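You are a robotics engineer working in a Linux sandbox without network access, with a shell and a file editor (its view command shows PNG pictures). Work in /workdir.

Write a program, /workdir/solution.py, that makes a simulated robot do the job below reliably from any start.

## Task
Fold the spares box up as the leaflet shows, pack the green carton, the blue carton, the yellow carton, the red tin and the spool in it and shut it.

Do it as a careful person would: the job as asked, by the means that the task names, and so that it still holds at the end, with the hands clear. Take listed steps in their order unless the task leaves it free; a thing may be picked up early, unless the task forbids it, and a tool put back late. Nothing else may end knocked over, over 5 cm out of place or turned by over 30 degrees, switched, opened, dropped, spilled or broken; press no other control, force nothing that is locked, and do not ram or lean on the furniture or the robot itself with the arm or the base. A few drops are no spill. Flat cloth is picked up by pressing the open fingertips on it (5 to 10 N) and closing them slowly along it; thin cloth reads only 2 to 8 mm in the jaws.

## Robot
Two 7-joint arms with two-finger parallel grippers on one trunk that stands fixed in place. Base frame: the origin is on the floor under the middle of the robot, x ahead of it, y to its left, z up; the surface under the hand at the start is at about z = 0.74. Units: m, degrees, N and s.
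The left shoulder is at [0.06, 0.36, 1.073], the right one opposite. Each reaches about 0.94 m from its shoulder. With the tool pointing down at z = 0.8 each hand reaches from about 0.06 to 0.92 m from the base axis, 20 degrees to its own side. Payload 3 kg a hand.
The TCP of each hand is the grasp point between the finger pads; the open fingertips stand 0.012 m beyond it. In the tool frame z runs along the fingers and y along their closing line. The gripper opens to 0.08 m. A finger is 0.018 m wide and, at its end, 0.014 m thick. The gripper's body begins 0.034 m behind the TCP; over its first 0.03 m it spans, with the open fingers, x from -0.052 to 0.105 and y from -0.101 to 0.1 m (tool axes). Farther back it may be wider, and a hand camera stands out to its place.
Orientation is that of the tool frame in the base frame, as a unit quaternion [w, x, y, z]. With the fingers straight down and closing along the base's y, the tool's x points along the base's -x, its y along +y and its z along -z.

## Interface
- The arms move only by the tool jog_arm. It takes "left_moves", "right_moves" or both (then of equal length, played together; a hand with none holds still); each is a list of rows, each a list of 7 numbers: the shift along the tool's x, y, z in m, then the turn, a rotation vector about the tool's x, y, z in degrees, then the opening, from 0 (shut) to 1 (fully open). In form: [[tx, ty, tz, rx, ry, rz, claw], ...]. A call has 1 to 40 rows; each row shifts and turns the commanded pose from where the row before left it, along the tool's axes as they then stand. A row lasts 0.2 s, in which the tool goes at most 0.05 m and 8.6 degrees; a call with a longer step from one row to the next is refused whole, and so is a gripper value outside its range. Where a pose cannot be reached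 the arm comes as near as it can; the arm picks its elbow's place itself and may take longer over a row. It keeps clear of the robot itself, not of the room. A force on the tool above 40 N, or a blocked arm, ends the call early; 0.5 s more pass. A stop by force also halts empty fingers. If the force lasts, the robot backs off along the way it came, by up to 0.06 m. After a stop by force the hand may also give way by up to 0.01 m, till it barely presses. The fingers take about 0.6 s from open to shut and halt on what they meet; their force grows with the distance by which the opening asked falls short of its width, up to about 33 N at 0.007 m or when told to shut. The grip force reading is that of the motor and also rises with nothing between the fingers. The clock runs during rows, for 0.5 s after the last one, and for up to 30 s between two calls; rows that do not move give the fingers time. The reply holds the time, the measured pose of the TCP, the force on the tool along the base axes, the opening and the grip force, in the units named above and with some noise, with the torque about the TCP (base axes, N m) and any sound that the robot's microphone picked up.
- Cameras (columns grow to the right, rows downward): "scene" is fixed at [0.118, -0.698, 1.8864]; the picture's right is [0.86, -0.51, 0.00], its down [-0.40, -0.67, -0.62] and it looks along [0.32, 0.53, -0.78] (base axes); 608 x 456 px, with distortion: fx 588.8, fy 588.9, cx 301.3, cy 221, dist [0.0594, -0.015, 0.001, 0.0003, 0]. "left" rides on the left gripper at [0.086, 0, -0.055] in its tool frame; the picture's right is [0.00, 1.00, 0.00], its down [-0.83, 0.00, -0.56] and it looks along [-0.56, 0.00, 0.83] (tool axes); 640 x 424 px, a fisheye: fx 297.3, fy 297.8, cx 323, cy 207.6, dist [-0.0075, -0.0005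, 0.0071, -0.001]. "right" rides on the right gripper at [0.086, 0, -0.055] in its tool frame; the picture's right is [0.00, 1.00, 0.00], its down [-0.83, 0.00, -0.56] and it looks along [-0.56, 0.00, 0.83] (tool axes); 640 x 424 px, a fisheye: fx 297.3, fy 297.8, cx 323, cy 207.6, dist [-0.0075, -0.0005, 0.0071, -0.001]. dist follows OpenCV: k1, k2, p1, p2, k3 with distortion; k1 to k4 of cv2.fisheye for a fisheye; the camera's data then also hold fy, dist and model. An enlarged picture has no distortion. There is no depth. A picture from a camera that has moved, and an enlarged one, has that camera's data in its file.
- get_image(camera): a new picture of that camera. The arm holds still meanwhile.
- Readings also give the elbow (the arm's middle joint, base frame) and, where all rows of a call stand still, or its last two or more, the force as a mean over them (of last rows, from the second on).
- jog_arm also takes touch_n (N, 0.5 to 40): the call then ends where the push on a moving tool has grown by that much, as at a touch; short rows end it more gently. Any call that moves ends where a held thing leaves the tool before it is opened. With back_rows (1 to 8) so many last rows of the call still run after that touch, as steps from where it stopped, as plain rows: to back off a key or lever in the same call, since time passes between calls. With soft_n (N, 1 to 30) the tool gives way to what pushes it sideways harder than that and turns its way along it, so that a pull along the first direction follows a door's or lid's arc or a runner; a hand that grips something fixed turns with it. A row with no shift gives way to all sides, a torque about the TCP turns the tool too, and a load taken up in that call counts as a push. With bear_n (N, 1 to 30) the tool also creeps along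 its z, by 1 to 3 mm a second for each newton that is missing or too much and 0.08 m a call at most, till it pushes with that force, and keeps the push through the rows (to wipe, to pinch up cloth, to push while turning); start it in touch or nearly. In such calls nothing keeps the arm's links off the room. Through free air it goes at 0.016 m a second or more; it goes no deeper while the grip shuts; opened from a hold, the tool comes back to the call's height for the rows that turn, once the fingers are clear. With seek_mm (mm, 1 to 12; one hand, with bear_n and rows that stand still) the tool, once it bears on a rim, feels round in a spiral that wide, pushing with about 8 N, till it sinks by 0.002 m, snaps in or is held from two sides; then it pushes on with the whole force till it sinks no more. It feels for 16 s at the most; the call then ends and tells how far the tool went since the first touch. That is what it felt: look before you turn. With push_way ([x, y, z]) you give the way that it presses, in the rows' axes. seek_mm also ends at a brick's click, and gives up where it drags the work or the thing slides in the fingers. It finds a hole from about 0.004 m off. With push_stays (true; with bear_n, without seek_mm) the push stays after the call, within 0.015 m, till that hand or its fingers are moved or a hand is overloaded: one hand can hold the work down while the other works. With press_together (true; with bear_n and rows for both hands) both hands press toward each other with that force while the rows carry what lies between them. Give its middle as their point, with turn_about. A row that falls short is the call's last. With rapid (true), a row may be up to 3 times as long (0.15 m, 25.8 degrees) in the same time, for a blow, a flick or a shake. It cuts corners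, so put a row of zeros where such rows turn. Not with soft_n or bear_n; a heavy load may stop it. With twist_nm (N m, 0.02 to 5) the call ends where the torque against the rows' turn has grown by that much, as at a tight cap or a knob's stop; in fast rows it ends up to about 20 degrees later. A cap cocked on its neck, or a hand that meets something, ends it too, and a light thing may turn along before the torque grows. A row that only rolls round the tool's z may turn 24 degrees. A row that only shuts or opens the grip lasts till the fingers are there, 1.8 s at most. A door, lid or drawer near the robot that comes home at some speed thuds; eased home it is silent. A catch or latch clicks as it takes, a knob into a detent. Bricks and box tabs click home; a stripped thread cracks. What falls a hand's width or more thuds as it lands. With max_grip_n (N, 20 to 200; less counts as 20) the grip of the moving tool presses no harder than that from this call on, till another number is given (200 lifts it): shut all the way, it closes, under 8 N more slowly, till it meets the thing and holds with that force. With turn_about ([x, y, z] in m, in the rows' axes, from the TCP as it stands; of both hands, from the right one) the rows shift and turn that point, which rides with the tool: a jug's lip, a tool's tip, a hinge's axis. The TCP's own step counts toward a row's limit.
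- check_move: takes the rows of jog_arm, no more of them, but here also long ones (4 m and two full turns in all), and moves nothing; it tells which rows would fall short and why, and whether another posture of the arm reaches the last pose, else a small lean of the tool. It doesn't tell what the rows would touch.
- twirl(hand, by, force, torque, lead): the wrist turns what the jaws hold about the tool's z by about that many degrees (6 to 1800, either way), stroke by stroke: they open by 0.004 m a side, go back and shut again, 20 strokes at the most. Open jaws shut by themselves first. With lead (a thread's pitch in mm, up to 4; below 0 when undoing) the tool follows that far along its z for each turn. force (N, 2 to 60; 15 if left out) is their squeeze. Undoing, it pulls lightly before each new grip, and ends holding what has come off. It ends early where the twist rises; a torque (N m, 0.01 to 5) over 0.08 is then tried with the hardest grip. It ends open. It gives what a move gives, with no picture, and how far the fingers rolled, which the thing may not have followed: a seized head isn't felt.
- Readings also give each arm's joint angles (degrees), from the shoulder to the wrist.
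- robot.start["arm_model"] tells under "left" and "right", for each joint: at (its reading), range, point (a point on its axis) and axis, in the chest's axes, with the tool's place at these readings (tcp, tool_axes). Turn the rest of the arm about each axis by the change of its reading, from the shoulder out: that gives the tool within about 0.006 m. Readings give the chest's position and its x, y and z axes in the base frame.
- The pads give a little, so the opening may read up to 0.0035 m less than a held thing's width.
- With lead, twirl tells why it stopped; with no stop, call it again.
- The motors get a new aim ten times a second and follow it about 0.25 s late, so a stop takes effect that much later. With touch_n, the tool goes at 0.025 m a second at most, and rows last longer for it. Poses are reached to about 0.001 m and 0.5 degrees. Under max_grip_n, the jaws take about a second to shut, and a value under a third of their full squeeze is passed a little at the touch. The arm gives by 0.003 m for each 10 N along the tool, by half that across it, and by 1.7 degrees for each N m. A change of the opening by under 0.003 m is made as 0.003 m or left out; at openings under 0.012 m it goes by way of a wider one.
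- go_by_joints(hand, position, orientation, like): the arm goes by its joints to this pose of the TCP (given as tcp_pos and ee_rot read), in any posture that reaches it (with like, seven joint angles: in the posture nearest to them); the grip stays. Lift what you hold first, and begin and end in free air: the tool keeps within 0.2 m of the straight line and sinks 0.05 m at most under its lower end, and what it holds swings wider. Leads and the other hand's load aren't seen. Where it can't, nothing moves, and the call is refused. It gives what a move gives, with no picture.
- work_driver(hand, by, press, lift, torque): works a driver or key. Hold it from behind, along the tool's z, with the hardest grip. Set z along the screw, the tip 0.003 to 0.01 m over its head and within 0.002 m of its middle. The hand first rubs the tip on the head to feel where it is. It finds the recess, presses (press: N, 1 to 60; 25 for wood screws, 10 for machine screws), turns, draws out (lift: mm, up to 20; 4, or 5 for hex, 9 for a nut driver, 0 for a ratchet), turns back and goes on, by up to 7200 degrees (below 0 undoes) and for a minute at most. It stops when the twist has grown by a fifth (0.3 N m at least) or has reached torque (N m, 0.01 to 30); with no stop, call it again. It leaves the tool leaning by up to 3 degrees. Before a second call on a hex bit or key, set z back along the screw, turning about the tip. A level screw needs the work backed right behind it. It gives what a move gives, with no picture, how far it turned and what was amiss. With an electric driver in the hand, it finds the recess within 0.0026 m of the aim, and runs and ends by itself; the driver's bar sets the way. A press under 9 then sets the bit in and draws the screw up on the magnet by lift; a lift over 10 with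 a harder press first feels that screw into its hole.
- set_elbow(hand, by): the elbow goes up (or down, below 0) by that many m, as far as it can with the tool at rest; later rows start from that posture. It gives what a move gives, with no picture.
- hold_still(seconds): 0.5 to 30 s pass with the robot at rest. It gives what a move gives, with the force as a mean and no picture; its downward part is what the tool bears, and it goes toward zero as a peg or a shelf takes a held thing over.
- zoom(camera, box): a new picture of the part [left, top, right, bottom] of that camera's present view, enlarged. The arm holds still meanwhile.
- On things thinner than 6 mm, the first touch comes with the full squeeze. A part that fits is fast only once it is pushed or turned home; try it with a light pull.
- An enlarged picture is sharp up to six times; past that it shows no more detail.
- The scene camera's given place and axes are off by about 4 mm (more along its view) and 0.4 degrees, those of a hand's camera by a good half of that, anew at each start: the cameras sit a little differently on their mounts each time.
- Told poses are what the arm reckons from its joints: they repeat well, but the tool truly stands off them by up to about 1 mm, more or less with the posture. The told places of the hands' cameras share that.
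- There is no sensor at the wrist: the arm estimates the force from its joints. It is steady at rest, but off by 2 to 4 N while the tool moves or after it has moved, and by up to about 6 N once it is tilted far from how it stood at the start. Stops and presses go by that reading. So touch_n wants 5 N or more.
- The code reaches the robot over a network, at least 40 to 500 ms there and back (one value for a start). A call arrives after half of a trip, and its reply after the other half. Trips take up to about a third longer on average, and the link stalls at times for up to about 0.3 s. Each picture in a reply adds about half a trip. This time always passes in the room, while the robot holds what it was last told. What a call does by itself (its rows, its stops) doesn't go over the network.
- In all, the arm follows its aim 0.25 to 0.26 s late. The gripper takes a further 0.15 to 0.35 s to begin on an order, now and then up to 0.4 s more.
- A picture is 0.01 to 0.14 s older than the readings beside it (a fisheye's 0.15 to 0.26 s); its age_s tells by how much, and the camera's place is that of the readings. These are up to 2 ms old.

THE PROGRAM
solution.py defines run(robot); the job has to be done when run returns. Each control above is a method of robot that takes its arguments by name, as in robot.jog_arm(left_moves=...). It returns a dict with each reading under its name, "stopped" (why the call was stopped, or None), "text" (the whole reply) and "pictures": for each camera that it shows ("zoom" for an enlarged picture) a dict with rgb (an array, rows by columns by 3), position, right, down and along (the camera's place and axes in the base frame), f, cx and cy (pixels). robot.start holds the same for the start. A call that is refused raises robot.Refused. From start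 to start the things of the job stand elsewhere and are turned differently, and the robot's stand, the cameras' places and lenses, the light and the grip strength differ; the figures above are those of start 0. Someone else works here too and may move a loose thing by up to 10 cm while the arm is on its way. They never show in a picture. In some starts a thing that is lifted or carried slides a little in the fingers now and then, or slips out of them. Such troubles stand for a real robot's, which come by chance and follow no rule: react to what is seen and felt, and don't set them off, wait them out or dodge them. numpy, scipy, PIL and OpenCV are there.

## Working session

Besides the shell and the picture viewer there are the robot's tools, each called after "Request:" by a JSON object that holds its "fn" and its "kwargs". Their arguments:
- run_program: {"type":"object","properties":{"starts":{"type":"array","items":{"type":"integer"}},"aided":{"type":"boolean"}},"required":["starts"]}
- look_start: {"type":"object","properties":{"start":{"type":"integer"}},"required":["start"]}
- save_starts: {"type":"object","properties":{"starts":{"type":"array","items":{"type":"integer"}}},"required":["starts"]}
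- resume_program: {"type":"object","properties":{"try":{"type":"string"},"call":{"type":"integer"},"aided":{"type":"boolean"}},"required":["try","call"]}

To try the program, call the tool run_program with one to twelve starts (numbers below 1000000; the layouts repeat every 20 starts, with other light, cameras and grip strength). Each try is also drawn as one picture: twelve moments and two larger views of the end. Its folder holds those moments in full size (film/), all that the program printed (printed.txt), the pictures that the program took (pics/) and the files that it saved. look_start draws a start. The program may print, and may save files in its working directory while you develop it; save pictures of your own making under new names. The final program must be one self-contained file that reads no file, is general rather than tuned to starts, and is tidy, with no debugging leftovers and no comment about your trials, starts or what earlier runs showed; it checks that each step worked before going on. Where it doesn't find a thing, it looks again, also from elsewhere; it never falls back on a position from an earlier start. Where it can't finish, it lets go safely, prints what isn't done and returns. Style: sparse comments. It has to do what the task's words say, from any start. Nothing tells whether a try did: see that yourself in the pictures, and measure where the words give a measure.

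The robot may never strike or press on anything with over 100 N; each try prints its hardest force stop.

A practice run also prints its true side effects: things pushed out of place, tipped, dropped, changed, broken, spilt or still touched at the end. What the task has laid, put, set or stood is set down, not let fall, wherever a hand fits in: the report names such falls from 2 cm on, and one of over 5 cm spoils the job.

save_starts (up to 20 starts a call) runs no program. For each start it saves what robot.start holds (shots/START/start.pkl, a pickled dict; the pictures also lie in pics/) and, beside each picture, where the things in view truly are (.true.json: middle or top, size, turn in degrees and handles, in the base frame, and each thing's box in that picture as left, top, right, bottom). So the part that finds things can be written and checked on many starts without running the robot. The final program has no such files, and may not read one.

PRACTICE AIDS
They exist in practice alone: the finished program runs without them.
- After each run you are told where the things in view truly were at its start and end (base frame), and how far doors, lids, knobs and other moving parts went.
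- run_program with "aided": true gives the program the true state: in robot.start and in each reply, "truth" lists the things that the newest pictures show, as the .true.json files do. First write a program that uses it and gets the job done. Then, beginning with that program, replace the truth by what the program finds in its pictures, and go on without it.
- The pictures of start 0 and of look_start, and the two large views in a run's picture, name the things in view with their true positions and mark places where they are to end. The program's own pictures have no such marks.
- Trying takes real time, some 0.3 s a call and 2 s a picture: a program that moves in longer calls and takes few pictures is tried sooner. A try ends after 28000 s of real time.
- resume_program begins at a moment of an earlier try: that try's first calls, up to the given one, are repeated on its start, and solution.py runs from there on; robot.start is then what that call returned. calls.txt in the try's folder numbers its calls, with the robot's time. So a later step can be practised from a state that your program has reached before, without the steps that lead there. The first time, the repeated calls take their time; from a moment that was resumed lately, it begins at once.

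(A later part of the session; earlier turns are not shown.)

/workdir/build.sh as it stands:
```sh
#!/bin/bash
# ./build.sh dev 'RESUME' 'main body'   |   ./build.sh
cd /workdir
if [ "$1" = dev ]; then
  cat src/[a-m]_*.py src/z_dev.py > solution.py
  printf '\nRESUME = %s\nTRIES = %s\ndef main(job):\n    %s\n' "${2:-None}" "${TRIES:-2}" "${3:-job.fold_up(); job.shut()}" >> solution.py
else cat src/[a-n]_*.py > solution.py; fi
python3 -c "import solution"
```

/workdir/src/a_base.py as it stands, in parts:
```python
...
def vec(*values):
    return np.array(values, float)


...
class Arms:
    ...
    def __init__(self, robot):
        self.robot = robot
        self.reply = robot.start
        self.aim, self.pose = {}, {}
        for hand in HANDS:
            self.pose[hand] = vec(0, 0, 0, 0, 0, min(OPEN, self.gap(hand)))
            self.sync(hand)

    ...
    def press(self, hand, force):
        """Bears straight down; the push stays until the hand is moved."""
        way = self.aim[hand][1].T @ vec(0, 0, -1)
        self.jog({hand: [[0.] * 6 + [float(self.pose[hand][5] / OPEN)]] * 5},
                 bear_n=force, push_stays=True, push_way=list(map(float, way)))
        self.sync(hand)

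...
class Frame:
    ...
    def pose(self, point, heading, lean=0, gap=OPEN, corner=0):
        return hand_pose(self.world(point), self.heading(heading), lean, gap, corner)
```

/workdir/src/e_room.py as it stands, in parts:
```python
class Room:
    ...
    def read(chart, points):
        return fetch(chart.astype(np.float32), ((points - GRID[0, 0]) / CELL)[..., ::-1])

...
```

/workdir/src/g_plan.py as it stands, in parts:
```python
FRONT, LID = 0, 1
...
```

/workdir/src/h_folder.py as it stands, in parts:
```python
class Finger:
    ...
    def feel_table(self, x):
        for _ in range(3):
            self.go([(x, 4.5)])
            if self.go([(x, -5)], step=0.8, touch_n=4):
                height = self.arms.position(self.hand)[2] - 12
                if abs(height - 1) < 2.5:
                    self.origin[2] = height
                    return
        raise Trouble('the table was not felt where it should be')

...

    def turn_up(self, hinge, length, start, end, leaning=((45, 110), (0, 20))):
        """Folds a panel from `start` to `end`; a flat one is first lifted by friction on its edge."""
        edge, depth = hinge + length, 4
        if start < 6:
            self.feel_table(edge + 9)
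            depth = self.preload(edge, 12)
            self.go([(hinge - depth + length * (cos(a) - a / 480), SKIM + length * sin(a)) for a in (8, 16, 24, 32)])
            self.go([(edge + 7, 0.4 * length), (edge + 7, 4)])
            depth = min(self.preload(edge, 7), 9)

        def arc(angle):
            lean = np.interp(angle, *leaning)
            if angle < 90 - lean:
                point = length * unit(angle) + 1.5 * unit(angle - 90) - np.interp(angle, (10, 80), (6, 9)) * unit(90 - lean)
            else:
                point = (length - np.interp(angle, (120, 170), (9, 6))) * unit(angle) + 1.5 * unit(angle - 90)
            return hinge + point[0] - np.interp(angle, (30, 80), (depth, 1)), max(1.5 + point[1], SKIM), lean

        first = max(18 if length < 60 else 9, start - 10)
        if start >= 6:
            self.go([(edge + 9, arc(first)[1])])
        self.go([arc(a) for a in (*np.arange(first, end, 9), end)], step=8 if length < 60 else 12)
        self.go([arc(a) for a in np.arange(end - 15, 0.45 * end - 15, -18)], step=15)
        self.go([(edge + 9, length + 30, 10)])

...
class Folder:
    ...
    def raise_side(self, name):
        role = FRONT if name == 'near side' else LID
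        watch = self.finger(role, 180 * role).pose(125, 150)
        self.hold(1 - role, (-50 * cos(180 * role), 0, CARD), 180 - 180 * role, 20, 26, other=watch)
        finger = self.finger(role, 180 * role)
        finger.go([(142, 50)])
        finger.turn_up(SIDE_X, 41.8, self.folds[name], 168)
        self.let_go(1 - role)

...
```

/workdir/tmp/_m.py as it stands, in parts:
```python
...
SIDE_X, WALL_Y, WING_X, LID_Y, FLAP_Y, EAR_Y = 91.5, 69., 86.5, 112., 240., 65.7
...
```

Request:
{"fn": "run_program", "kwargs": {"starts": [41,42,43,44], "aided": true}}

```text
start 41: the program ran to its end; ended at 467 s after 240 calls; force stops 1, the hardest at 47 N; side effects: none; picture: runs/059_start41/film.png
truly, at the start (base frame, m): spares box middle [0.69, -0.071, 0.741], turned -178.0 degrees; green carton middle [0.586, 0.389, 0.757], turned 21.0 degrees; spares box inside top [0.69, -0.072, 0.743], turned -178.0 degrees; blue carton middle [0.615, 0.315, 0.757], turned 21.0 degrees; yellow carton middle [0.643, 0.245, 0.756], turned 21.0 degrees; red tin middle [0.635, -0.52, 0.755], turned -149.0 degrees; spool middle [0.583, -0.434, 0.756], turned -149.0 degrees; grey spares tray middle [0.613, 0.319, 0.747], turned 21.0 degrees; spares box right lid wing middle [0.594, -0.254, 0.741], turned to 0.0 degrees (shut 90.0, open 0.0); spares box right back ear middle [0.581, -0.165, 0.741], turned to 0.0 degrees (shut 90.0, open 0.0); spares box right front ear middle [0.573, 0.017, 0.741], turned to -0.0 degrees (shut 90.0, open 0.0); spares box inner wall middle [0.684, 0.069, 0.741], turned to -0.0 degrees (shut 90.0, open 0.0); spares box right side middle [0.577, -0.075, 0.741], turned to 0.0 degrees (shut 90.0, open 0.0); spares box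 wall top middle [0.685, 0.045, 0.741], turned to -0.0 degrees (shut 90.0, open 0.0); spares box lid middle [0.697, -0.247, 0.741], turned to -0.0 degrees (shut 90.0, open 0.0); spares box lid flap middle [0.7, -0.328, 0.741], turned to 0.0 degrees (shut 90.0, open 0.0)
truly, at the end (base frame, m): spares box middle [0.582, 0.03, 0.741], turned 166.0 degrees; green carton middle [0.586, 0.389, 0.757], turned 21.0 degrees; spares box inside top [0.582, 0.028, 0.743], turned 166.0 degrees; blue carton middle [0.615, 0.315, 0.757], turned 21.0 degrees; yellow carton middle [0.643, 0.245, 0.756], turned 21.0 degrees; red tin middle [0.63, -0.52, 0.755], turned -146.0 degrees; spool middle [0.575, -0.438, 0.756], turned -146.0 degrees; spares box inner wall middle [0.601, 0.108, 0.796], turned to 26.4 degrees (shut 90.0, open 0.0); spares box wall top middle [0.605, 0.123, 0.778], turned to 56.4 degrees (shut 90.0, open 0.0); spares box front wall middle [0.602, 0.111, 0.758], turned to 49.8 degrees (shut 90.0, open 0.0); spares box right front ear middle [0.53, 0.113, 0.769], turned to 83.9 degrees (shut 90.0, open 0.0); spares box left front ear middle [0.667, 0.08, 0.769], turned to 83.3 degrees (shut 90.0, open 0.0); spares box lid middle [0.54, -0.141, 0.742], turned to -0.5 degrees (shut 90.0, open 0.0); spares box left back ear middle [0.637, -0.054, 0.768], turned to 82.9 degrees (shut 90.0, open 0.0); spares box left lid wing middle [0.64, -0.168, 0.742], turned to 0.2 degrees (shut 90.0, open 0.0); spares box right side middle [0.488, 0.053, 0.763], turned to 76.2 degrees (shut 90.0, open 0.0)
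truly, parts that move: spares box right lid wing turns from 90 (shut) to 0 (open) degrees: 0 at the start, 0 to 0.2 on the way, 0.2 at the end; spares box right back ear turns from 90 (shut) to 0 (open) degrees: 0 at the start, -30 to 159.8 on the way, 83.7 at the end; spares box right front ear turns from 90 (shut) to 0 (open) degrees: -0 at the start, -30.1 to 159.3 on the way, 83.9 at the end; spares box inner wall turns from 90 (shut) to 0 (open) degrees: -0 at the start, -0 to 50.2 on the way, 26.4 at the end; spares box right side turns from 90 (shut) to 0 (open) degrees: 0 at the start, 0 to 148.5 on the way, 76.2 at the end; spares box wall top turns from 90 (shut) to 0 (open) degrees: -0 at the start, -0.3 to 98 on the way, 56.4 at the end; spares box lid turns from 90 (shut) to 0 (open) degrees: -0 at the start, -0.5 to 1.7 on the way, -0.5 at the end; spares box lid flap turns from 90 (shut) to 0 (open) degrees: 0 at the start, 0 to 0.3 on the way, 0.2 at the end
9 slide [689.0, -72.0, 182.0] [633.0, -19.0, 152.0] [644.0, -23.0, 154.0]
23 raise the near side -> ns=76 nfe=-18 nbe=-18
50 raise the far side -> fs=75 ffe=-11 fbe=-11
76 slide [646.0, -24.0, 154.0] [570.0, -20.0, 176.0] [583.0, -20.0, 174.0]
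89 turn in the near front ear -> ns=71 nfe=84
109 turn in the far front ear -> fs=71 ffe=83
129 turn in the near back ear -> ns=69 nbe=84
149 turn in the far back ear -> fbe=84
169 raise the front wall -> fro=35 top=13 inn=3
roll the front wall: stopped in row 27 (left hand): the force on the tool passed its limit at 47 N (the readings are from after the stop); the commanded pose is now the measured one
roll the front wall: stopped in row 3 (left hand): the held thing left the tool; the commanded pose is now the measured one
GAVE UP could not roll the front wall

start 42: the program ran to its end; ended at 117 s after 60 calls; force stops 1, the hardest at 40 N; side effects: none; picture: runs/059_start42/film.png
truly, at the start (base frame, m): spares box middle [0.486, 0.154, 0.741], turned 174.0 degrees; green carton middle [0.359, 0.45, 0.757], turned 86.0 degrees; spares box inside top [0.486, 0.152, 0.743], turned 174.0 degrees; blue carton middle [0.439, 0.445, 0.757], turned 86.0 degrees; yellow carton middle [0.514, 0.44, 0.756], turned 86.0 degrees; red tin middle [0.413, -0.313, 0.755], turned 170.0 degrees; spool middle [0.431, -0.214, 0.756], turned 170.0 degrees; spares box left lid wing middle [0.57, -0.035, 0.741], turned to 0.0 degrees (shut 90.0, open 0.0); spares box left back ear middle [0.589, 0.053, 0.741], turned to 0.0 degrees (shut 90.0, open 0.0); spares box lid middle [0.468, -0.022, 0.741], turned to -0.0 degrees (shut 90.0, open 0.0); spares box back wall middle [0.477, 0.064, 0.741], turned to -0.0 degrees (shut 90.0, open 0.0); spares box lid flap middle [0.46, -0.102, 0.741], turned to 0.0 degrees (shut 90.0, open 0.0); grey spares tray middle [0.434, 0.445, 0.747], turned 86.0 degrees; spares box left side middle [0.599, 0.142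, 0.741], turned to 0.0 degrees (shut 90.0, open 0.0); spares box right lid wing middle [0.365, -0.014, 0.741], turned to 0.0 degrees (shut 90.0, open 0.0); spares box inner wall middle [0.5, 0.293, 0.741], turned to -0.0 degrees (shut 90.0, open 0.0)
truly, at the end (base frame, m): spares box middle [0.455, 0.15, 0.741], turned 147.0 degrees; green carton middle [0.359, 0.45, 0.757], turned 86.0 degrees; spares box inside top [0.454, 0.149, 0.743], turned 147.0 degrees; blue carton middle [0.439, 0.445, 0.757], turned 86.0 degrees; yellow carton middle [0.514, 0.44, 0.756], turned 86.0 degrees; red tin middle [0.413, -0.313, 0.755], turned 170.0 degrees; spool middle [0.431, -0.214, 0.756], turned 170.0 degrees; spares box right side middle [0.36, 0.212, 0.741], turned to 0.0 degrees (shut 90.0, open 0.0); spares box right front ear middle [0.411, 0.29, 0.742], turned to 0.0 degrees (shut 90.0, open 0.0); spares box right back ear middle [0.311, 0.136, 0.742], turned to 0.0 degrees (shut 90.0, open 0.0); spares box front wall middle [0.504, 0.226, 0.742], turned to 0.1 degrees (shut 90.0, open 0.0); spares box back wall middle [0.405, 0.074, 0.741], turned to 0.0 degrees (shut 90.0, open 0.0); spares box right lid wing middle [0.271, 0.057, 0.742], turned to 0.2 degrees (shut 90.0, open 0.0); spares box wall top middle [0.518, 0.247, 0.742], turned to -0.2 degrees (shut 90.0, open 0.0); spares box inner wall middle [0.531, 0.268, 0.742], turned to 0.2 degrees (shut 90.0, open 0.0); grey spares tray middle [0.434, 0.445, 0.747], turned 86.0 degrees
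truly, parts that move: spares box left lid wing turns from 90 (shut) to 0 (open) degrees: 0 at the start, 0 to 0.1 on the way, 0.1 at the end; spares box left back ear turns from 90 (shut) to 0 (open) degrees: 0 at the start, 0 to 0.1 on the way, 0.1 at the end; spares box lid turns from 90 (shut) to 0 (open) degrees: -0 at the start, -0 to -0 on the way, -0 at the end; spares box back wall turns from 90 (shut) to 0 (open) degrees: -0 at the start, -0 to 0.1 on the way, 0 at the end; spares box lid flap turns from 90 (shut) to 0 (open) degrees: 0 at the start, 0 to 0.2 on the way, 0.2 at the end; spares box left side turns from 90 (shut) to 0 (open) degrees: 0 at the start, 0 to 0.1 on the way, 0.1 at the end; spares box right lid wing turns from 90 (shut) to 0 (open) degrees: 0 at the start, 0 to 0.2 on the way, 0.2 at the end; spares box inner wall turns from 90 (shut) to 0 (open) degrees: -0 at the start, -0 to 0.4 on the way, 0.2 at the end
9 slide [486.0, 153.0, 174.0] [440.0, 157.0, 149.0] [442.0, 157.0, 147.0]
22 raise the near side -> 
raise the near side: a pose was out of reach
raise the near side: a pose was out of reach
GAVE UP could not raise the near side

start 43: the program ran to its end; ended at 412 s after 225 calls; force stops 2, the hardest at 42 N; side effects: none; picture: runs/059_start43/film.png
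truly, at the start (base frame, m): spares box middle [0.635, 0.059, 0.741], turned 173.0 degrees; green carton middle [0.817, 0.424, 0.757], turned -73.0 degrees; spares box inside top [0.635, 0.057, 0.743], turned 173.0 degrees; blue carton middle [0.741, 0.401, 0.757], turned -73.0 degrees; yellow carton middle [0.669, 0.38, 0.756], turned -73.0 degrees; red tin middle [0.641, -0.363, 0.755], turned -73.0 degrees; spool middle [0.545, -0.391, 0.756], turned -73.0 degrees; spares box lid flap middle [0.603, -0.197, 0.741], turned to 0.0 degrees (shut 90.0, open 0.0); spares box left lid wing middle [0.715, -0.132, 0.741], turned to 0.0 degrees (shut 90.0, open 0.0); spares box lid middle [0.613, -0.116, 0.741], turned to -0.0 degrees (shut 90.0, open 0.0); spares box inner wall middle [0.652, 0.198, 0.741], turned to -0.0 degrees (shut 90.0, open 0.0); grey spares tray middle [0.745, 0.403, 0.747], turned -73.0 degrees; spares box left back ear middle [0.736, -0.045, 0.741], turned to 0.0 degrees (shut 90.0, open 0.0); spares box right front ear middle [0.534, 0.165, 0.741], turned to -0.0 degrees (shut 90.0, open 0.0); spares box back wall middle [0.624, -0.031, 0.741], turned to -0.0 degrees (shut 90.0, open 0.0); spares box wall top middle [0.649, 0.173, 0.741], turned to -0.0 degrees (shut 90.0, open 0.0)
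truly, at the end (base frame, m): spares box middle [0.582, 0.064, 0.741], turned 155.0 degrees; green carton middle [0.817, 0.424, 0.757], turned -73.0 degrees; spares box inside top [0.582, 0.062, 0.743], turned 155.0 degrees; blue carton middle [0.741, 0.401, 0.757], turned -73.0 degrees; yellow carton middle [0.669, 0.38, 0.756], turned -73.0 degrees; red tin middle [0.641, -0.363, 0.755], turned -73.0 degrees; spool middle [0.545, -0.391, 0.756], turned -73.0 degrees; spares box inner wall middle [0.62, 0.145, 0.801], turned to 8.5 degrees (shut 90.0, open 0.0); spares box wall top middle [0.623, 0.151, 0.778], turned to 48.6 degrees (shut 90.0, open 0.0); spares box front wall middle [0.617, 0.139, 0.758], turned to 50.0 degrees (shut 90.0, open 0.0); spares box left front ear middle [0.676, 0.096, 0.769], turned to 82.8 degrees (shut 90.0, open 0.0); spares box right front ear middle [0.547, 0.156, 0.769], turned to 83.4 degrees (shut 90.0, open 0.0); spares box right back ear middle [0.487, 0.032, 0.768], turned to 83.0 degrees (shut 90.0, open 0.0); spares box left back ear middle [0.621, -0.03, 0.769], turned to 83.0 degrees (shut 90.0, open 0.0); spares box back wall middle [0.544, -0.019, 0.742], turned to 0.0 degrees (shut 90.0, open 0.0); spares box lid middle [0.508, -0.096, 0.742], turned to -0.0 degrees (shut 90.0, open 0.0)
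truly, parts that move: spares box lid flap turns from 90 (shut) to 0 (open) degrees: 0 at the start, 0 to 0.1 on the way, 0.1 at the end; spares box left lid wing turns from 90 (shut) to 0 (open) degrees: 0 at the start, 0 to 0.3 on the way, 0.3 at the end; spares box lid turns from 90 (shut) to 0 (open) degrees: -0 at the start, -0 to 0.8 on the way, -0 at the end; spares box inner wall turns from 90 (shut) to 0 (open) degrees: -0 at the start, -0 to 22.6 on the way, 8.5 at the end; spares box left back ear turns from 90 (shut) to 0 (open) degrees: 0 at the start, -21.2 to 158.1 on the way, 83 at the end; spares box right front ear turns from 90 (shut) to 0 (open) degrees: -0 at the start, -30.3 to 159.1 on the way, 83.4 at the end; spares box back wall turns from 90 (shut) to 0 (open) degrees: -0 at the start, -0.8 to 0.2 on the way, 0 at the end; spares box wall top turns from 90 (shut) to 0 (open) degrees: -0 at the start, -0.3 to 91.5 on the way, 48.6 at the end
9 slide [634.0, 59.0, 173.0] [581.0, 70.0, 155.0] [582.0, 70.0, 154.0]
22 raise the near side -> ns=75 nfe=-17 nbe=-17
50 raise the far side -> fs=74 ffe=-9 fbe=-9
77 turn in the near front ear -> ns=72 nfe=83
97 turn in the far front ear -> fs=70 ffe=83
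117 turn in the near back ear -> nbe=83
137 turn in the far back ear -> fbe=83
157 raise the front wall -> fro=35 top=11 inn=5
roll the front wall: stopped in row 27 (left hand): the force on the tool passed its limit at 40 N (the readings are from after the stop); the commanded pose is now the measured one
roll the front wall: stopped in row 2 (left hand): the force on the tool passed its limit at 42 N (the readings are from after the stop); the commanded pose is now the measured one
GAVE UP could not roll the front wall

start 44: the program ran to its end; ended at 407 s after 225 calls; force stops 3, the hardest at 42 N; side effects: none; picture: runs/059_start44/film.png
truly, at the start (base frame, m): spares box middle [0.5, 0.116, 0.741], turned 24.0 degrees; green carton middle [0.682, 0.457, 0.757], turned -101.0 degrees; spares box inside top [0.499, 0.118, 0.743], turned 24.0 degrees; blue carton middle [0.604, 0.472, 0.757], turned -101.0 degrees; yellow carton middle [0.53, 0.486, 0.756], turned -101.0 degrees; red tin middle [0.571, -0.208, 0.755], turned -57.0 degrees; spool middle [0.487, -0.263, 0.756], turned -57.0 degrees; spares box inner wall middle [0.557, -0.012, 0.741], turned to -0.0 degrees (shut 90.0, open 0.0); spares box wall top middle [0.547, 0.011, 0.741], turned to -0.0 degrees (shut 90.0, open 0.0); spares box left front ear middle [0.434, -0.014, 0.741], turned to -0.0 degrees (shut 90.0, open 0.0); spares box front wall middle [0.537, 0.033, 0.741], turned to -0.0 degrees (shut 90.0, open 0.0); black spares tray middle [0.529, -0.235, 0.747], turned -57.0 degrees; spares box right lid wing middle [0.521, 0.322, 0.741], turned to 0.0 degrees (shut 90.0, open 0.0); spares box lid flap middle [0.395, 0.352, 0.741], turned to 0.0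 degrees (shut 90.0, open 0.0); grey spares tray middle [0.609, 0.471, 0.747], turned -101.0 degrees; spares box right front ear middle [0.641, 0.077, 0.741], turned to -0.0 degrees (shut 90.0, open 0.0)
truly, at the end (base frame, m): spares box middle [0.46, 0.14, 0.741], turned 21.0 degrees; green carton middle [0.682, 0.457, 0.757], turned -101.0 degrees; spares box inside top [0.46, 0.141, 0.743], turned 21.0 degrees; blue carton middle [0.604, 0.472, 0.757], turned -101.0 degrees; yellow carton middle [0.53, 0.486, 0.756], turned -101.0 degrees; red tin middle [0.571, -0.208, 0.755], turned -57.0 degrees; spool middle [0.487, -0.263, 0.756], turned -57.0 degrees; spares box inner wall middle [0.492, 0.057, 0.802], turned to 7.8 degrees (shut 90.0, open 0.0); spares box wall top middle [0.495, 0.05, 0.778], turned to 49.7 degrees (shut 90.0, open 0.0); spares box front wall middle [0.49, 0.062, 0.758], turned to 50.4 degrees (shut 90.0, open 0.0); spares box right front ear middle [0.551, 0.101, 0.769], turned to 83.2 degrees (shut 90.0, open 0.0); spares box left front ear middle [0.419, 0.05, 0.769], turned to 83.4 degrees (shut 90.0, open 0.0); spares box left back ear middle [0.367, 0.177, 0.768], turned to 84.2 degrees (shut 90.0, open 0.0); spares box right back ear middle [0.504, 0.23, 0.768], turned to 82.0 degrees (shut 90.0, open 0.0); spares box back wall middle [0.428, 0.224, 0.742], turned to 0.0 degrees (shut 90.0, open 0.0); spares box lid middle [0.397, 0.304, 0.742], turned to -0.0 degrees (shut 90.0, open 0.0)
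truly, parts that move: spares box inner wall turns from 90 (shut) to 0 (open) degrees: -0 at the start, -0 to 21 on the way, 7.8 at the end; spares box wall top turns from 90 (shut) to 0 (open) degrees: -0 at the start, -0.3 to 92.7 on the way, 49.7 at the end; spares box left front ear turns from 90 (shut) to 0 (open) degrees: -0 at the start, -27.3 to 158.6 on the way, 83.4 at the end; spares box front wall turns from 90 (shut) to 0 (open) degrees: -0 at the start, -0 to 95.3 on the way, 50.4 at the end; spares box right lid wing turns from 90 (shut) to 0 (open) degrees: 0 at the start, 0 to 0.2 on the way, 0.2 at the end; spares box lid flap turns from 90 (shut) to 0 (open) degrees: 0 at the start, 0 to 0.2 on the way, 0.1 at the end; spares box right front ear turns from 90 (shut) to 0 (open) degrees: -0 at the start, -26.1 to 158.3 on the way, 83.2 at the end; spares box right back ear turns from 90 (shut) to 0 (open) degrees: 0 at the start, -26.1 to 158.1 on the way, 82 at the end
12 raise the near side -> ns=75 nfe=-15 nbe=-15
40 raise the far side -> fs=75 ffe=-14 fbe=-14
64 slide [501.0, 118.0, 24.0] [474.0, 101.0, 22.0] [478.0, 101.0, 22.0]
76 turn in the near front ear -> ns=71 nfe=83
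96 turn in the far front ear -> fs=71 ffe=83
116 turn in the near back ear -> nbe=85
137 turn in the far back ear -> fbe=82
157 raise the front wall -> fro=35 top=11 inn=3
roll the front wall: stopped in row 27 (right hand): the force on the tool passed its limit at 40 N (the readings are from after the stop); the commanded pose is now the measured one
roll the front wall: stopped in row 2 (right hand): the force on the tool passed its limit at 42 N (the readings are from after the stop); the commanded pose is now the measured one
GAVE UP could not roll the front wall
```

```bash
cd /workdir; cat > tmp/tr.sh <<'E'
#!/bin/bash
# tr.sh run from to
awk -v a=$2 -v b=$3 '$1>=a && $1<=b' /workdir/runs/$1*/trace.txt | grep -v ' get ' | sed 's/ jog / /; s/<[a-z_0-9]*:[0-9]*//; s/ t[0-9]* / /; s/; the commanded pose.*//; s/(the readings.*//; s/the force on the tool //' | cut -c1-${4:-210}
E
chmod +x tmp/tr.sh; tmp/tr.sh 059_start43 178 200; echo; tmp/tr.sh 053_start57 240 256; echo;  tmp/tr.sh 059_start42 23 42 300
```

```text
178 let_go:809 r[0.8,8.5,77.4] e[-0.5,0.5,-0.7] F[1,-1,0] g80 | box[1,0,0]
179 fly:146 l[0.2,-115.4,211.6] e[0.2,-0.4,-0.4] F[-1,-1,-1] g80 r[-0.8,135.1,211.4] e[-0.8,0.1,-0.6] F[1,-1,1] g80 | box[1,0,0]
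182 fly:146 l[0.2,-115.1,211.1] e[0.2,-0.1,-0.9] F[-1,0,-1] g80 r[-0.7,134.7,211.1] e[-0.7,-0.3,-0.9] F[0,-1,1] g80 | box[0,0,0]
185 fly:146 l[-0.3,-150.0,181.8] e[-0.3,-0.0,-0.2] F[0,0,0] g44 r[-0.3,174.5,91.6] e[-0.3,0.1,-0.3] F[0,-1,0] g80 | box[0,0,0]
186 hold:798 r[-0.4,174.8,20.4] e[-0.4,0.4,-0.5] F[-1,-1,-1] g80 | box[0,0,0]
187 hold:800 r[-0.2,174.9,17.2] e[-0.2,0.5,1.3] F[0,0,4] g80 | box[0,-1,0]
188 press:160 r[-0.2,174.9,16.9] e[-0.2,0.5,1.0] F[2,4,21] g80 | box[0,-1,0]
189 confirm:1150 l[-0.0,-150.0,182.1] e[-0.0,-0.0,0.1] F[0,-1,-1] g44 | box[0,-1,0]
191 fly:146 l[0.2,-194.1,142.3] e[0.2,-0.1,0.3] F[0,0,-1] g44 | box[0,0,0]
192 roll_front:899 l[-0.4,-193.9,55.6] e[-0.4,0.1,-0.6] F[1,0,0] g44 | box[0,0,0]
193 roll_front:900 l[-0.4,-80.6,81.5] e[-0.4,0.4,1.5] F[1,-2,5] g44 | fro=96 top=26 inn=13 nfe=106 ffe=106 box[0,0,0]
194 roll_front:901 l[-0.7,-73.3,61.2] e[-0.7,2.7,5.2] F[2,3,14] g45 | fro=92 top=68 inn=16 nfe=118 ffe=119 box[0,0,0]
195 roll_front:902 l[0.5,-157.3,86.9] e[0.5,-0.3,-1.1] F[0,-1,-1] g44 | fro=49 top=32 inn=5 nfe=83 box[0,0,0]
196 roll_front:903 l[-1.0,-65.4,55.3] e[-1.0,1.9,16.7] F[1,1,6] g44 | fro=91 top=84 inn=13 nfe=104 ffe=109 box[-1,-0,0] STOP stopped in row 27 (left hand): passed its limit at 40 N 
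197 release:168 l[-0.2,-66.2,78.1] e[0.8,-0.8,-2.2] F[0,-2,-1] g44 | fro=89 top=58 inn=8 nfe=93 ffe=96 box[-1,-0,0]
198 withdraw:1069 l[13.3,-92.4,138.2] e[0.3,0.7,0.1] F[-1,0,-2] g44 | fro=50 top=42 inn=5 nfe=83 box[-1,-0,0]
199 release:168 r[-1.7,175.2,40.8] e[0.0,0.2,-1.5] F[-1,-1,0] g80 | box[-1,-0,0]
200 withdraw:1069 r[-14.5,202.4,100.7] e[0.3,0.3,-0.1] F[0,-1,0] g80 | ffe=83 box[-1,-0,0]

240 confirm:1129 l[0.0,-149.9,181.2] e[0.0,0.1,-0.8] F[-3,1,-1] g44 | box[0,0,0]
242 fly:144 l[0.3,-194.4,141.4] e[0.3,-0.4,-0.6] F[0,2,-1] g44 | box[0,0,0]
243 roll_front:885 l[-0.3,-193.6,56.6] e[-0.3,0.4,-0.6] F[-1,2,-1] g44 | box[0,0,0]
244 roll_front:886 l[-0.3,-80.4,82.2] e[-0.3,0.6,2.2] F[-1,0,5] g44 | fro=95 top=28 inn=12 nfe=106 ffe=107 box[0,0,0]
245 roll_front:887 l[-0.5,-72.2,61.2] e[-0.5,3.8,5.2] F[2,5,12] g44 | fro=92 top=70 inn=15 nfe=116 ffe=115 box[0,0,0]
246 roll_front:888 l[0.0,-157.8,87.2] e[0.0,-0.8,-0.8] F[-1,2,0] g44 | fro=49 top=34 inn=4 nfe=84 box[0,0,0]
247 roll_front:889 l[-0.9,-66.1,40.9] e[-0.9,1.2,2.3] F[-1,2,5] g44 | fro=91 top=98 inn=35 nfe=93 ffe=93 box[0,0,0]
248 release:164 r[-1.0,175.2,28.7] e[-0.1,0.1,-8.2] F[-1,1,1] g80 | box[0,-1,0]
249 let_go:801 r[-1.3,175.2,84.0] e[-0.3,0.0,0.3] F[-1,0,0] g80 | ns=91 nfe=91 fs=91 ffe=91 box[0,-1,0]
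250 pinch_front:897 l[0.1,-65.2,34.7] e[0.1,0.3,0.7] F[-1,2,3] g35 | box[0,-11,0]
251 pinch_front:897 l[-0.3,-65.9,33.8] e[-0.3,-0.4,-0.2] F[-1,1,2] g24 | inn=49 box[0,-8,0]
252 pinch_front:897 l[-0.5,-64.8,26.5] e[-0.5,0.7,0.5] F[-2,3,3] g32 | box[0,-8,0]
253 pinch_front:897 l[-0.4,-66.1,20.4] e[-0.4,-0.6,0.4] F[-1,1,3] g30 | inn=51 nfe=90 ffe=90 box[0,-11,0]
254 pinch_front:897 l[-0.6,-66.2,19.5] e[-0.6,-0.7,-0.5] F[-1,1,0] g19 | fro=89 top=81 inn=85 ns=88 fs=88 box[1,-5,0]
255 pinch_front:897 l[-0.5,-65.8,19.5] e[-0.5,-0.3,-1.5] F[0,2,-2] g9 | top=72 inn=108 box[1,-1,0]
256 pinch_front:897 l[-0.1,-65.6,18.5] e[-0.1,-0.1,-1.5] F[1,1,-1] g30 | top=76 inn=102 box[0,-1,0]

23 fly:146 l[134.4,0.2,162.8] e[0.4,0.2,-0.2] F[-1,1,1] g80 r[-46.1,-0.4,92.2] e[-0.5,-0.4,-0.2] F[1,1,0] g80 | box[0,0,0]
24 hold:798 r[-46.0,-0.4,20.8] e[-0.3,-0.4,-0.6] F[0,0,0] g80 | box[0,0,0]
25 hold:800 r[-45.7,-0.3,17.8] e[-0.1,-0.3,1.4] F[2,3,4] g80 | box[0,0,0]
26 press:160 r[-45.8,-0.9,17.4] e[-0.2,-0.9,1.0] F[3,9,22] g80 | box[-1,-1,0]
27 confirm:1150 l[134.6,1.2,162.8] e[0.6,1.2,-0.2] F[-1,0,0] g80 | box[-1,-1,0]
29 raise_side:843 l[152.0,0.7,62.7] e[1.0,0.7,-0.3] F[0,0,0] g80 | box[0,0,0]
30 feel_table:721 l[152.1,1.1,17.2] e[0.8,1.1,-0.3] F[-2,-1,1] g80 | box[1,-1,0]
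31 feel_table:722 l[152.1,0.9,12.9] e[0.8,0.9,4.9] F[-1,1,0] g80 | box[1,-1,0] STOP stopped in row 9 (left hand): passed its limit at 40 N 
32 preload:731 l[146.8,0.0,14.3] e[0.5,0.0,-0.8] F[0,0,0] g80 | box[1,-1,0]
33 preload:734 l[138.9,-0.7,14.3] e[0.6,-0.7,-0.8] F[1,0,0] g80 | box[-4,-1,0]
34 preload:734 l[135.7,-0.7,14.5] e[0.4,-0.7,-0.6] F[0,0,0] g80 | box[-8,-0,0]
35 preload:734 l[132.2,-0.8,14.5] e[-0.1,-0.8,-0.6] F[0,2,-1] g80 | box[-11,0,0]
36 preload:734 l[129.9,-0.3,14.4] e[0.6,-0.3,-0.7] F[1,1,0] g80 | box[-13,-0,0]
37 turn_up:746 l[120.5,-0.7,36.6] e[0.3,-0.7,-0.7] F[-1,0,-1] g80 | box[-14,-1,0]
38 turn_up:747 l[149.6,-0.9,15.8] e[0.3,-0.9,-1.1] F[-1,0,0] g80 | box[-14,-1,0]
39 preload:731 l[146.8,-0.5,14.0] e[0.5,-0.5,-1.1] F[-1,0,-1] g80 | box[-14,-1,0]
40 preload:734 l[139.0,-0.8,14.2] e[0.7,-0.8,-0.9] F[-1,0,1] g80 | box[-14,-1,0]
41 preload:734 l[135.6,-0.6,14.0] e[0.3,-0.6,-1.1] F[-1,0,1] g80 | box[-14,-1,0]
42 preload:734 l[132.8,-0.2,14.1] e[0.5,-0.2,-1.0] F[-1,1,0] g80 | box[-14,-1,0]
```

```bash
cd /workdir; cat old/exp_d_roll.py | head -50; cut -c1-200 runs/030*/printed.txt | head -40
```

```text
def run(robot):
    g = Rig(robot); g.frame_from_truth()
    hold(g, 'right', 90, 190, 15)
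    G = 44; R = g.tool(0); P = 'left'
    A = lambda y, z: g.tip((0, y - G / 2, z), R)
    u = lambda a: V(-np.cos(np.radians(a)), np.sin(np.radians(a)))
    def roll(al, psi, r=36):
        be = min(max(psi - al - 12, 0.7 * (psi - al)), 90)
        P2 = V(-69, 1.5) + 43 * u(al) + 7 * u(al + be)
        if psi < 109: c = P2 + 40 * u(psi) + 1.5 * u(psi - 90) - (40.5 - r) * u(109) - V(13.5, 0)
        elif psi <= 180: c = P2 + r * u(psi) + 1.5 * u(psi - 90) - V(13.5, 0)
        else: c = P2 + np.interp(psi, [180, 230], [r - 13.5, 28]) * u(psi) + 1.5 * u(psi - 90)
        return A(*c)
    g.go(left=[g.tip((0, -200, 130), g.tool(-90)), (*A(-170, 130), G / 80), A(-170, 50)])
    first = [roll(a, a + 14, 33) for a in range(32, 79, 9)] + [A(-80, 80), A(-68, 76), A(-59, 68), A(-55, 59), A(-54, 48), A(-54, 44)]
    g.go(left=first[:-3], step=0.012); g.say('I', P)
    g.go(left=first[-3:], step=0.006); g.say('II', P)
    g.go(left=first[-2:4:-1] + [A(-135, 76)], step=0.012); g.say('rest', P)
    for pp in (((47, 86), (55, 100), (62, 114)), ((69, 128), (76, 141)), ((80, 160),), ((82, 180),), ((83, 195),), ((84, 210),), ((85, 225),)):
        g.go(left=[roll(*p) for p in pp], step=0.006); g.say(pp[-1], P)
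    g.shot('r1', size=0.15); g.shot('r1h', 'left')
    g.unpress('right', 0.06)
    for gap in (35, 22, 14, 8):
        g.go(left=[(*g.tip((0, -65.5, 22), R), gap / 80)], wait=2); g.say('gap %.1f %.1f' % (g.r[P + '_finger_gap'] * 1000, g.r[P + '_grasp_force']), P)
    g.shot('r2', size=0.15); g.shot('r2h', 'left')
    g.go(left=[(*g.tip((0, -65.5, 22), R), 30 / 80)], wait=3); g.say('open', P)
hold t=201 | r [-1.0, 184.6, 17.6] e[0.0, 0.0, 0.0] F[6.5, 0.7, 20.3] | iw=1 wt=8 fw=37 Lbe=85 box[0, 0, 1] y-160 t0
I t=209 | l [0.6, -81.0, 82.8] e[0.6, -0.0, 2.8] F[0.4, -2.8, 7.0] | iw=12 wt=27 fw=94 Rfe=105 Lfe=112 box[-1, 0, 1] y-160 t0
II t=211 | l [0.7, -74.2, 59.8] e[0.7, 1.8, 3.8] F[-1.1, -0.3, 8.0] | wt=82 iw=11 fw=87 Rfe=104 Lfe=103 box[-1, 0, 1] y-160 t0
rest t=214 | l [0.4, -157.7, 88.6] e[0.4, -0.7, 0.6] F[0.2, 1.4, -0.4] | iw=2 wt=40 fw=47 Rfe=85 box[-1, 0, 2] y-160 t0
(62, 114) t=217 | l [0.9, -109.7, 91.6] e[0.9, 0.2, -0.2] F[0.2, -0.9, 0.7] | iw=2 wt=48 fw=62 Rfe=85 Lfe=89 box[-1, 0, 1] y-160 t0
(76, 141) t=218 | l [0.8, -84.0, 85.0] e[0.8, -0.6, 0.5] F[-0.4, -0.8, 1.7] | iw=4 wt=58 fw=77 Rfe=87 Lfe=89 box[-1, 0, 1] y-160 t0
(80, 160) t=220 | l [0.6, -73.1, 74.1] e[0.6, -0.4, 0.8] F[-1.7, -1.5, 1.8] | wt=70 iw=7 fw=82 Rfe=88 Lfe=91 box[-1, 0, 1] y-160 t0
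(82, 180) t=221 | l [0.5, -67.3, 60.5] e[0.5, 0.3, 1.5] F[-0.8, -0.9, 3.3] | wt=83 iw=11 fw=85 Rfe=92 Lfe=95 box[-1, 0, 1] y-160 t0
(83, 195) t=222 | l [0.7, -65.4, 54.6] e[0.7, 0.2, 2.4] F[-1.3, -0.8, 5.7] | wt=93 iw=11 fw=87 Rfe=92 Lfe=97 box[-1, 0, 1] y-160 t0
(84, 210) t=223 | l [0.6, -64.7, 50.1] e[0.6, 0.7, 4.7] F[-0.2, -2.4, 10.4] | wt=97 iw=14 fw=89 Rfe=92 Lfe=96 box[-1, 0, 1] y-160 t0
(85, 225) t=224 | l [0.3, -65.8, 42.6] e[0.3, 1.5, 4.0] F[-0.6, -0.7, 9.5] | wt=98 fw=89 iw=32 Rfe=91 Lfe=92 box[-1, 0, 1] y-160 t0
gap 35.3 1.1 t=228 | l [0.5, -64.5, 36.4] e[0.5, 1.0, 2.4] F[0.5, 1.1, 5.8] | wt=98 iw=37 fw=90 Rfe=90 Lfe=91 Rs=90 Ls=92 box[-1, -6, 1] y-160 t0
gap 23.9 6.2 t=230 | l [0.7, -65.4, 35.5] e[0.7, 0.1, 1.5] F[0.9, -0.3, 4.6] | wt=98 iw=47 fw=90 Rfe=90 Lfe=90 Rs=90 Ls=92 box[-1, -7, 1] y-160 t0
gap 18.5 16.1 t=231 | l [0.6, -65.2, 35.3] e[0.6, 0.3, 1.3] F[1.1, -2.2, 5.9] | wt=98 iw=58 fw=90 Rfe=90 Lfe=90 Rs=90 Ls=91 box[0, -4, 1] y-160 t0
gap 17.4 33.0 t=232 | l [0.4, -65.0, 35.4] e[0.4, 0.5, 1.4] F[1.2, -1.0, 4.9] | wt=93 iw=65 fw=90 Rfe=90 Lfe=90 Rs=90 Ls=90 box[-1, -4, 1] y-160 t0
open t=234 | l [1.0, -64.8, 34.7] e[1.0, 0.7, 0.7] F[0.0, 0.5, 2.8] | iw=53 wt=92 fw=88 Rfe=89 Lfe=90 Rs=89 Ls=89 box[-1, -5, 1] y-160 t0
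```

```bash
cd /workdir; grep -h "feel_table.*STOP" runs/05[39]*/trace.txt | sed 's/.* \([lr]\)\[[^,]*,[^,]*,\([0-9.]*\)\].*STOP.*row \([0-9]*\).*tool \([a-z]*\).*/\1\2:\4/' | tr '\n' ' '; echo; sed -n 45,70p old/exp_a.py; cut -c1-190 runs/021*/printed.txt | tail -22
```

```text
l12.8:changed r13.1:changed l13.0:changed r12.7:changed l13.1:changed r12.4:changed l12.6:changed r12.5:changed l12.6:changed l12.9:passed l12.6:changed r12.4:changed l12.8:changed r12.7:changed l12.7:changed r12.4:changed 
    g.press(H, n)

def side(g, P, H, s):
    f = Flap(g, P, s, 91.5, 41.8)
    g.go(**{P: [(*f.at(141, 60), 1), f.at(141, 5)]})
    hold(g, H, s + 180, 45, 22)
    f.table(); f.first()
    k, _ = f.preload(1, 7); f.dx += k + 4
    f.go([f.arc(a, 4, 20) for a in range(18, 91, 9)], step=0.008); g.say('90', P)
    f.go([f.arc(a, 4, 20) for a in range(99, 136, 9)], step=0.008); g.say('135', P)
    g.unpress(H); R = g.cmd[H][1]
    g.go(**{H: [(g.cmd[H][0] + V(0, 0, 0.04), R), (g.cmd[H][0] + V(0, 0, 0.04) - 0.07 * f.out(), R)]})
    for a in (145, 155, 165, 175):
        f.go([f.arc(a, 4, 20)], step=0.005, wait=2); g.say(a, P)
    g.shot('fold%d' % s, at=(0, 0, 20))
    f.go([f.arc(a, 4, 20) for a in (160, 140, 120, 100, 80)] + [(115, 50, 20)], step=0.015, wait=1); g.say('rest')

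def run(robot):
    g = Rig(robot); g.frame_from_truth()
    g.go(left=[(*g.tip((-160, 0, 80), g.tool(180)), 1)], right=[(*g.tip((160, 0, 80), g.tool(0)), 1)])
    g.shot('s0', at=(0, 0, 20))
    side(g, 'right', 'left', 0)
    g.frame_from_truth()
    side(g, 'left', 'right', 180)
    g.shot('s3', at=(0, 0, 20)); g.say('end')
p1 t=18 | r [130.4, 0.3, 34.9] e[-0.4, 0.3, -0.6] F[0.0, 1.8, -2.0] | Rs=2 box[-4, 1, 1] y-160 t0
rest t=19 | Rs=2 box[-4, 1, 1] y-160 t0
  preload 1 -6.5 8.5
90 t=26 | r [102.4, 0.1, 44.6] e[1.1, 0.1, -0.2] F[5.2, 2.2, 0.9] | Rs=81 box[-7, 1, 1] y-160 t0
135 t=28 | r [77.8, 0.3, 36.4] e[-0.2, 0.3, 0.8] F[4.6, 0.8, 2.6] | Rs=129 box[-7, 1, 1] y-160 t0
145 t=32 | r [71.9, -0.2, 34.1] e[-1.7, -0.2, 2.5] F[1.3, 1.9, 6.0] | Rs=136 Rbe=-2 Rfe=-2 box[-9, 1, 1] y-160 t0
155 t=34 | r [68.9, -0.7, 32.0] e[-0.9, -0.7, 5.2] F[4.5, 2.3, 14.8] | Rs=141 Rbe=-7 Rfe=-7 box[-10, 1, 1] y-160 t0
165 t=35 | r [65.4, -0.9, 30.6] e[-1.9, -0.9, 7.7] F[4.0, 2.8, 20.2] | Rs=144 Rbe=-15 Rfe=-15 box[-13, 0, 1] y-160 t0
175 t=36 | r [64.4, -0.8, 29.2] e[-1.2, -0.8, 9.2] F[7.0, 1.8, 23.6] | Rs=147 Rbe=-22 Rfe=-22 box[-13, 0, 1] y-160 t0
rest t=38 | Rs=84 Rbe=-8 Rfe=-8 box[-15, 0, 2] y-160 t0
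  preload 0 -4.0 8.3
p1 t=50 | l [-136.1, -1.2, 37.4] e[-4.2, -1.2, 1.0] F[-8.3, 0.5, -0.8] | Ls=30 Rs=84 Rbe=-8 Rfe=-8 box[0, 0, 1] y-160 t0
rest t=51 | Ls=8 Rs=84 Rbe=-8 Rfe=-8 box[0, 0, 1] y-160 t0
  preload 1 -5.4 7.3
90 t=58 | l [-106.3, -0.7, 45.8] e[-3.0, -0.7, 0.1] F[-4.8, 1.8, -1.5] | Ls=86 Rs=84 Rbe=-8 Rfe=-8 box[0, 0, 1] y-160 t0
135 t=60 | l [-82.9, -0.8, 37.7] e[-2.8, -0.8, 1.2] F[-5.8, 0.6, -0.2] | Ls=130 Rs=84 Rbe=-8 Rfe=-8 box[0, 0, 1] y-160 t0
145 t=64 | l [-77.3, -0.3, 34.5] e[-1.7, -0.3, 2.0] F[-2.1, 2.1, 3.1] | Ls=133 Rs=84 Rbe=-8 Rfe=-8 box[6, 0, 1] y-160 t0
155 t=66 | l [-74.9, -0.1, 32.3] e[-3.1, -0.1, 4.6] F[-3.3, 1.3, 9.4] | Ls=138 Rs=84 Lbe=-4 Lfe=-4 Rbe=-8 Rfe=-8 box[6, 0, 1] y-160 t0
165 t=67 | l [-74.0, -0.0, 31.2] e[-4.6, -0.0, 7.4] F[-3.3, -1.9, 13.8] | Ls=141 Rs=84 Lbe=-9 Lfe=-9 Rbe=-8 Rfe=-8 box[6, 0, 1] y-160 t0
175 t=68 | l [-72.9, 0.0, 29.8] e[-5.2, 0.0, 8.9] F[-4.0, -0.9, 16.8] | Ls=144 Rs=84 Lbe=-16 Lfe=-16 Rbe=-8 Rfe=-8 box[6, 0, 1] y-160 t0
rest t=71 | Rs=84 Ls=82 Rbe=-8 Lbe=-4 Lfe=-3 Rfe=-8 box[9, 0, 2] y-160 t0
end t=71 | Rs=84 Ls=82 Rbe=-8 Lbe=-4 Lfe=-3 Rfe=-8 box[9, 0, 2] y-160 t0
```

```bash
cd /workdir; tmp/tr.sh 059_start43 82 94; cut -c1-190 runs/023*/printed.txt | head -24
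```

```text
82 confirm:1150 l[30.3,-110.3,182.5] e[0.3,-0.3,0.5] F[0,-1,-1] g44 | box[0,0,0]
84 fly:146 l[134.7,-76.4,84.7] e[0.1,0.6,0.2] F[-2,-1,-1] g44 | box[0,0,0]
85 turn_ear:863 l[116.9,-76.8,18.0] e[0.3,0.1,0.5] F[0,-1,0] g44 | nfe=-11 box[0,0,0]
86 turn_ear:864 l[91.9,-39.9,18.9] e[0.4,0.7,0.3] F[-1,-1,-2] g44 | ns=71 nfe=149 box[0,0,0]
87 turn_ear:865 l[87.1,-40.5,19.5] e[0.1,0.1,0.9] F[-1,0,-1] g21 | ns=77 nfe=159 box[-1,-0,0]
88 turn_ear:866 l[91.6,-40.6,19.0] e[0.1,0.0,0.4] F[-2,-1,-1] g44 | ns=73 nfe=148 box[-1,-0,0]
89 turn_ear:867 l[80.3,-90.7,85.1] e[0.0,0.1,0.6] F[0,0,-1] g44 | ns=72 nfe=83 box[-1,-0,0]
90 release:168 r[-0.6,137.4,27.0] e[-0.4,-0.2,-9.2] F[0,0,0] g80 | box[0,0,0]
91 let_go:809 r[-0.5,137.5,82.3] e[0.0,0.1,0.3] F[0,-1,-1] g80 | box[0,0,0]
92 fly:146 l[-0.2,-115.3,211.5] e[-0.2,-0.3,-0.5] F[0,0,-1] g80 r[0.2,135.6,211.8] e[0.2,0.6,-0.2] F[0,0,-1] g80 | box[0,0,0]
30 t=84 | l [97.8, -81.3, 18.6] e[0.5, 0.7, 1.1] F[2.4, -1.2, 1.7] | Rfe=30 Rs=84 Rbe=-8 box[-1, 0, 2] y-160 t0
60 t=86 | l [88.5, -81.6, 19.6] e[0.2, 1.1, 2.1] F[0.5, -1.7, -0.8] | Rfe=61 Rs=83 Rbe=-8 box[-1, 0, 2] y-160 t0
90 t=87 | l [80.5, -78.9, 19.1] e[0.2, -0.0, 1.6] F[1.3, -0.3, -0.9] | Rfe=88 Rs=79 box[-1, 0, 2] y-160 t0
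130 t=88 | l [87.1, -55.7, 19.5] e[0.1, 0.6, 1.1] F[0.5, -0.3, 0.9] | Rfe=127 Rs=76 Lbe=-4 box[-1, 0, 2] y-160 t0
in t=90 | l [91.5, -40.6, 20.0] e[0.0, 0.0, 1.4] F[-0.1, -1.1, -0.5] | Rfe=148 Rs=76 Lbe=-4 Rbe=-8 box[-1, 0, 2] y-160 t0
pinch 24.1 0.3 t=91 | l [91.8, -40.7, 20.2] e[0.3, -0.1, 1.6] F[-0.6, -0.6, -0.4] | Rfe=161 Rs=73 Lbe=-4 Rbe=-8 box[-1, 0, 2] y-160 t0
rest t=95 | Rfe=85 Rs=73 Lbe=-4 Rbe=-8 box[-1, 0, 2] y-160 t0
30 t=103 | l [-97.7, -81.7, 18.0] e[-0.5, 0.3, 0.5] F[-1.3, 1.0, -0.3] | Lfe=30 Ls=82 Lbe=-4 box[-1, 0, 2] y-160 t0
60 t=105 | l [-88.3, -82.1, 18.8] e[0.0, 0.6, 1.3] F[0.3, -1.1, -1.3] | Lfe=60 Ls=81 box[-1, 0, 2] y-160 t0
90 t=107 | l [-80.4, -77.7, 18.2] e[-0.2, 1.2, 0.7] F[0.9, -0.8, -0.5] | Lfe=89 Ls=79 box[-1, 0, 2] y-160 t0
130 t=108 | l [-86.6, -55.2, 19.2] e[0.5, 1.0, 0.8] F[0.3, -0.5, 0.2] | Lfe=126 Ls=74 Rbe=-8 box[-1, 0, 2] y-160 t0
in t=109 | l [-91.8, -39.8, 18.4] e[-0.3, 0.8, -0.2] F[0.6, 0.3, -0.7] | Lfe=148 Ls=73 Rbe=-8 Lbe=-4 box[-1, 0, 2] y-160 t0
pinch 18.7 0.0 t=111 | l [-91.4, -40.1, 19.4] e[0.1, 0.5, 0.8] F[1.1, 0.5, -1.0] | Lfe=165 Ls=75 Lbe=-4 Rbe=-8 box[-1, 0, 2] y-160 t0
rest t=115 | Lfe=89 Ls=75 Lbe=-4 Rbe=-8 box[-1, 0, 2] y-160 t0
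end t=115 | Lfe=89 Ls=75 Lbe=-4 Rbe=-8 box[-1, 0, 2] y-160 t0
```

```bash
cd /workdir
python3 - <<'E'
s=open('src/a_base.py').read()
s=s.replace("        self.aim, self.pose = {}, {}\n","        self.aim, self.pose, self.pressing = {}, {}, None\n")
s=s.replace("        way = self.aim[hand][1].T @ vec(0, 0, -1)\n","        self.pressing = hand, force\n        way = self.aim[hand][1].T @ vec(0, 0, -1)\n")
open('src/a_base.py','w').write(s)
s=open('src/h_folder.py').read()
s=s.replace('''                    self.origin[2] = height
                    return
''','''                    self.origin[2] = height
                    return self.arms.press(*self.arms.pressing)  # a hard touch takes the other hand's push off
''')
s=s.replace("def turn_up(self, hinge, length, start, end, leaning=((45, 110), (0, 20))):","def turn_up(self, hinge, length, start, end, leaning=((45, 110), (0, 20)), dwell=0):")
s=s.replace("step=8 if length < 60 else 12)","step=8 if length < 60 else 12, wait=5 * dwell)")
s=s.replace("finger.turn_up(SIDE_X, 41.8, self.folds[name], 168)","finger.turn_up(SIDE_X, 41.8, self.folds[name], 168, dwell=5 if role == FRONT else 20)")
open('src/h_folder.py','w').write(s)
E
TRIES=1 ./build.sh dev '("059_start43",22)' "[job.step(n, (0,), lambda: job.folds[n] > 68, lambda: job.raise_side(n)) for n in ('near side', 'far side')]"
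```

```text
(no output)
```

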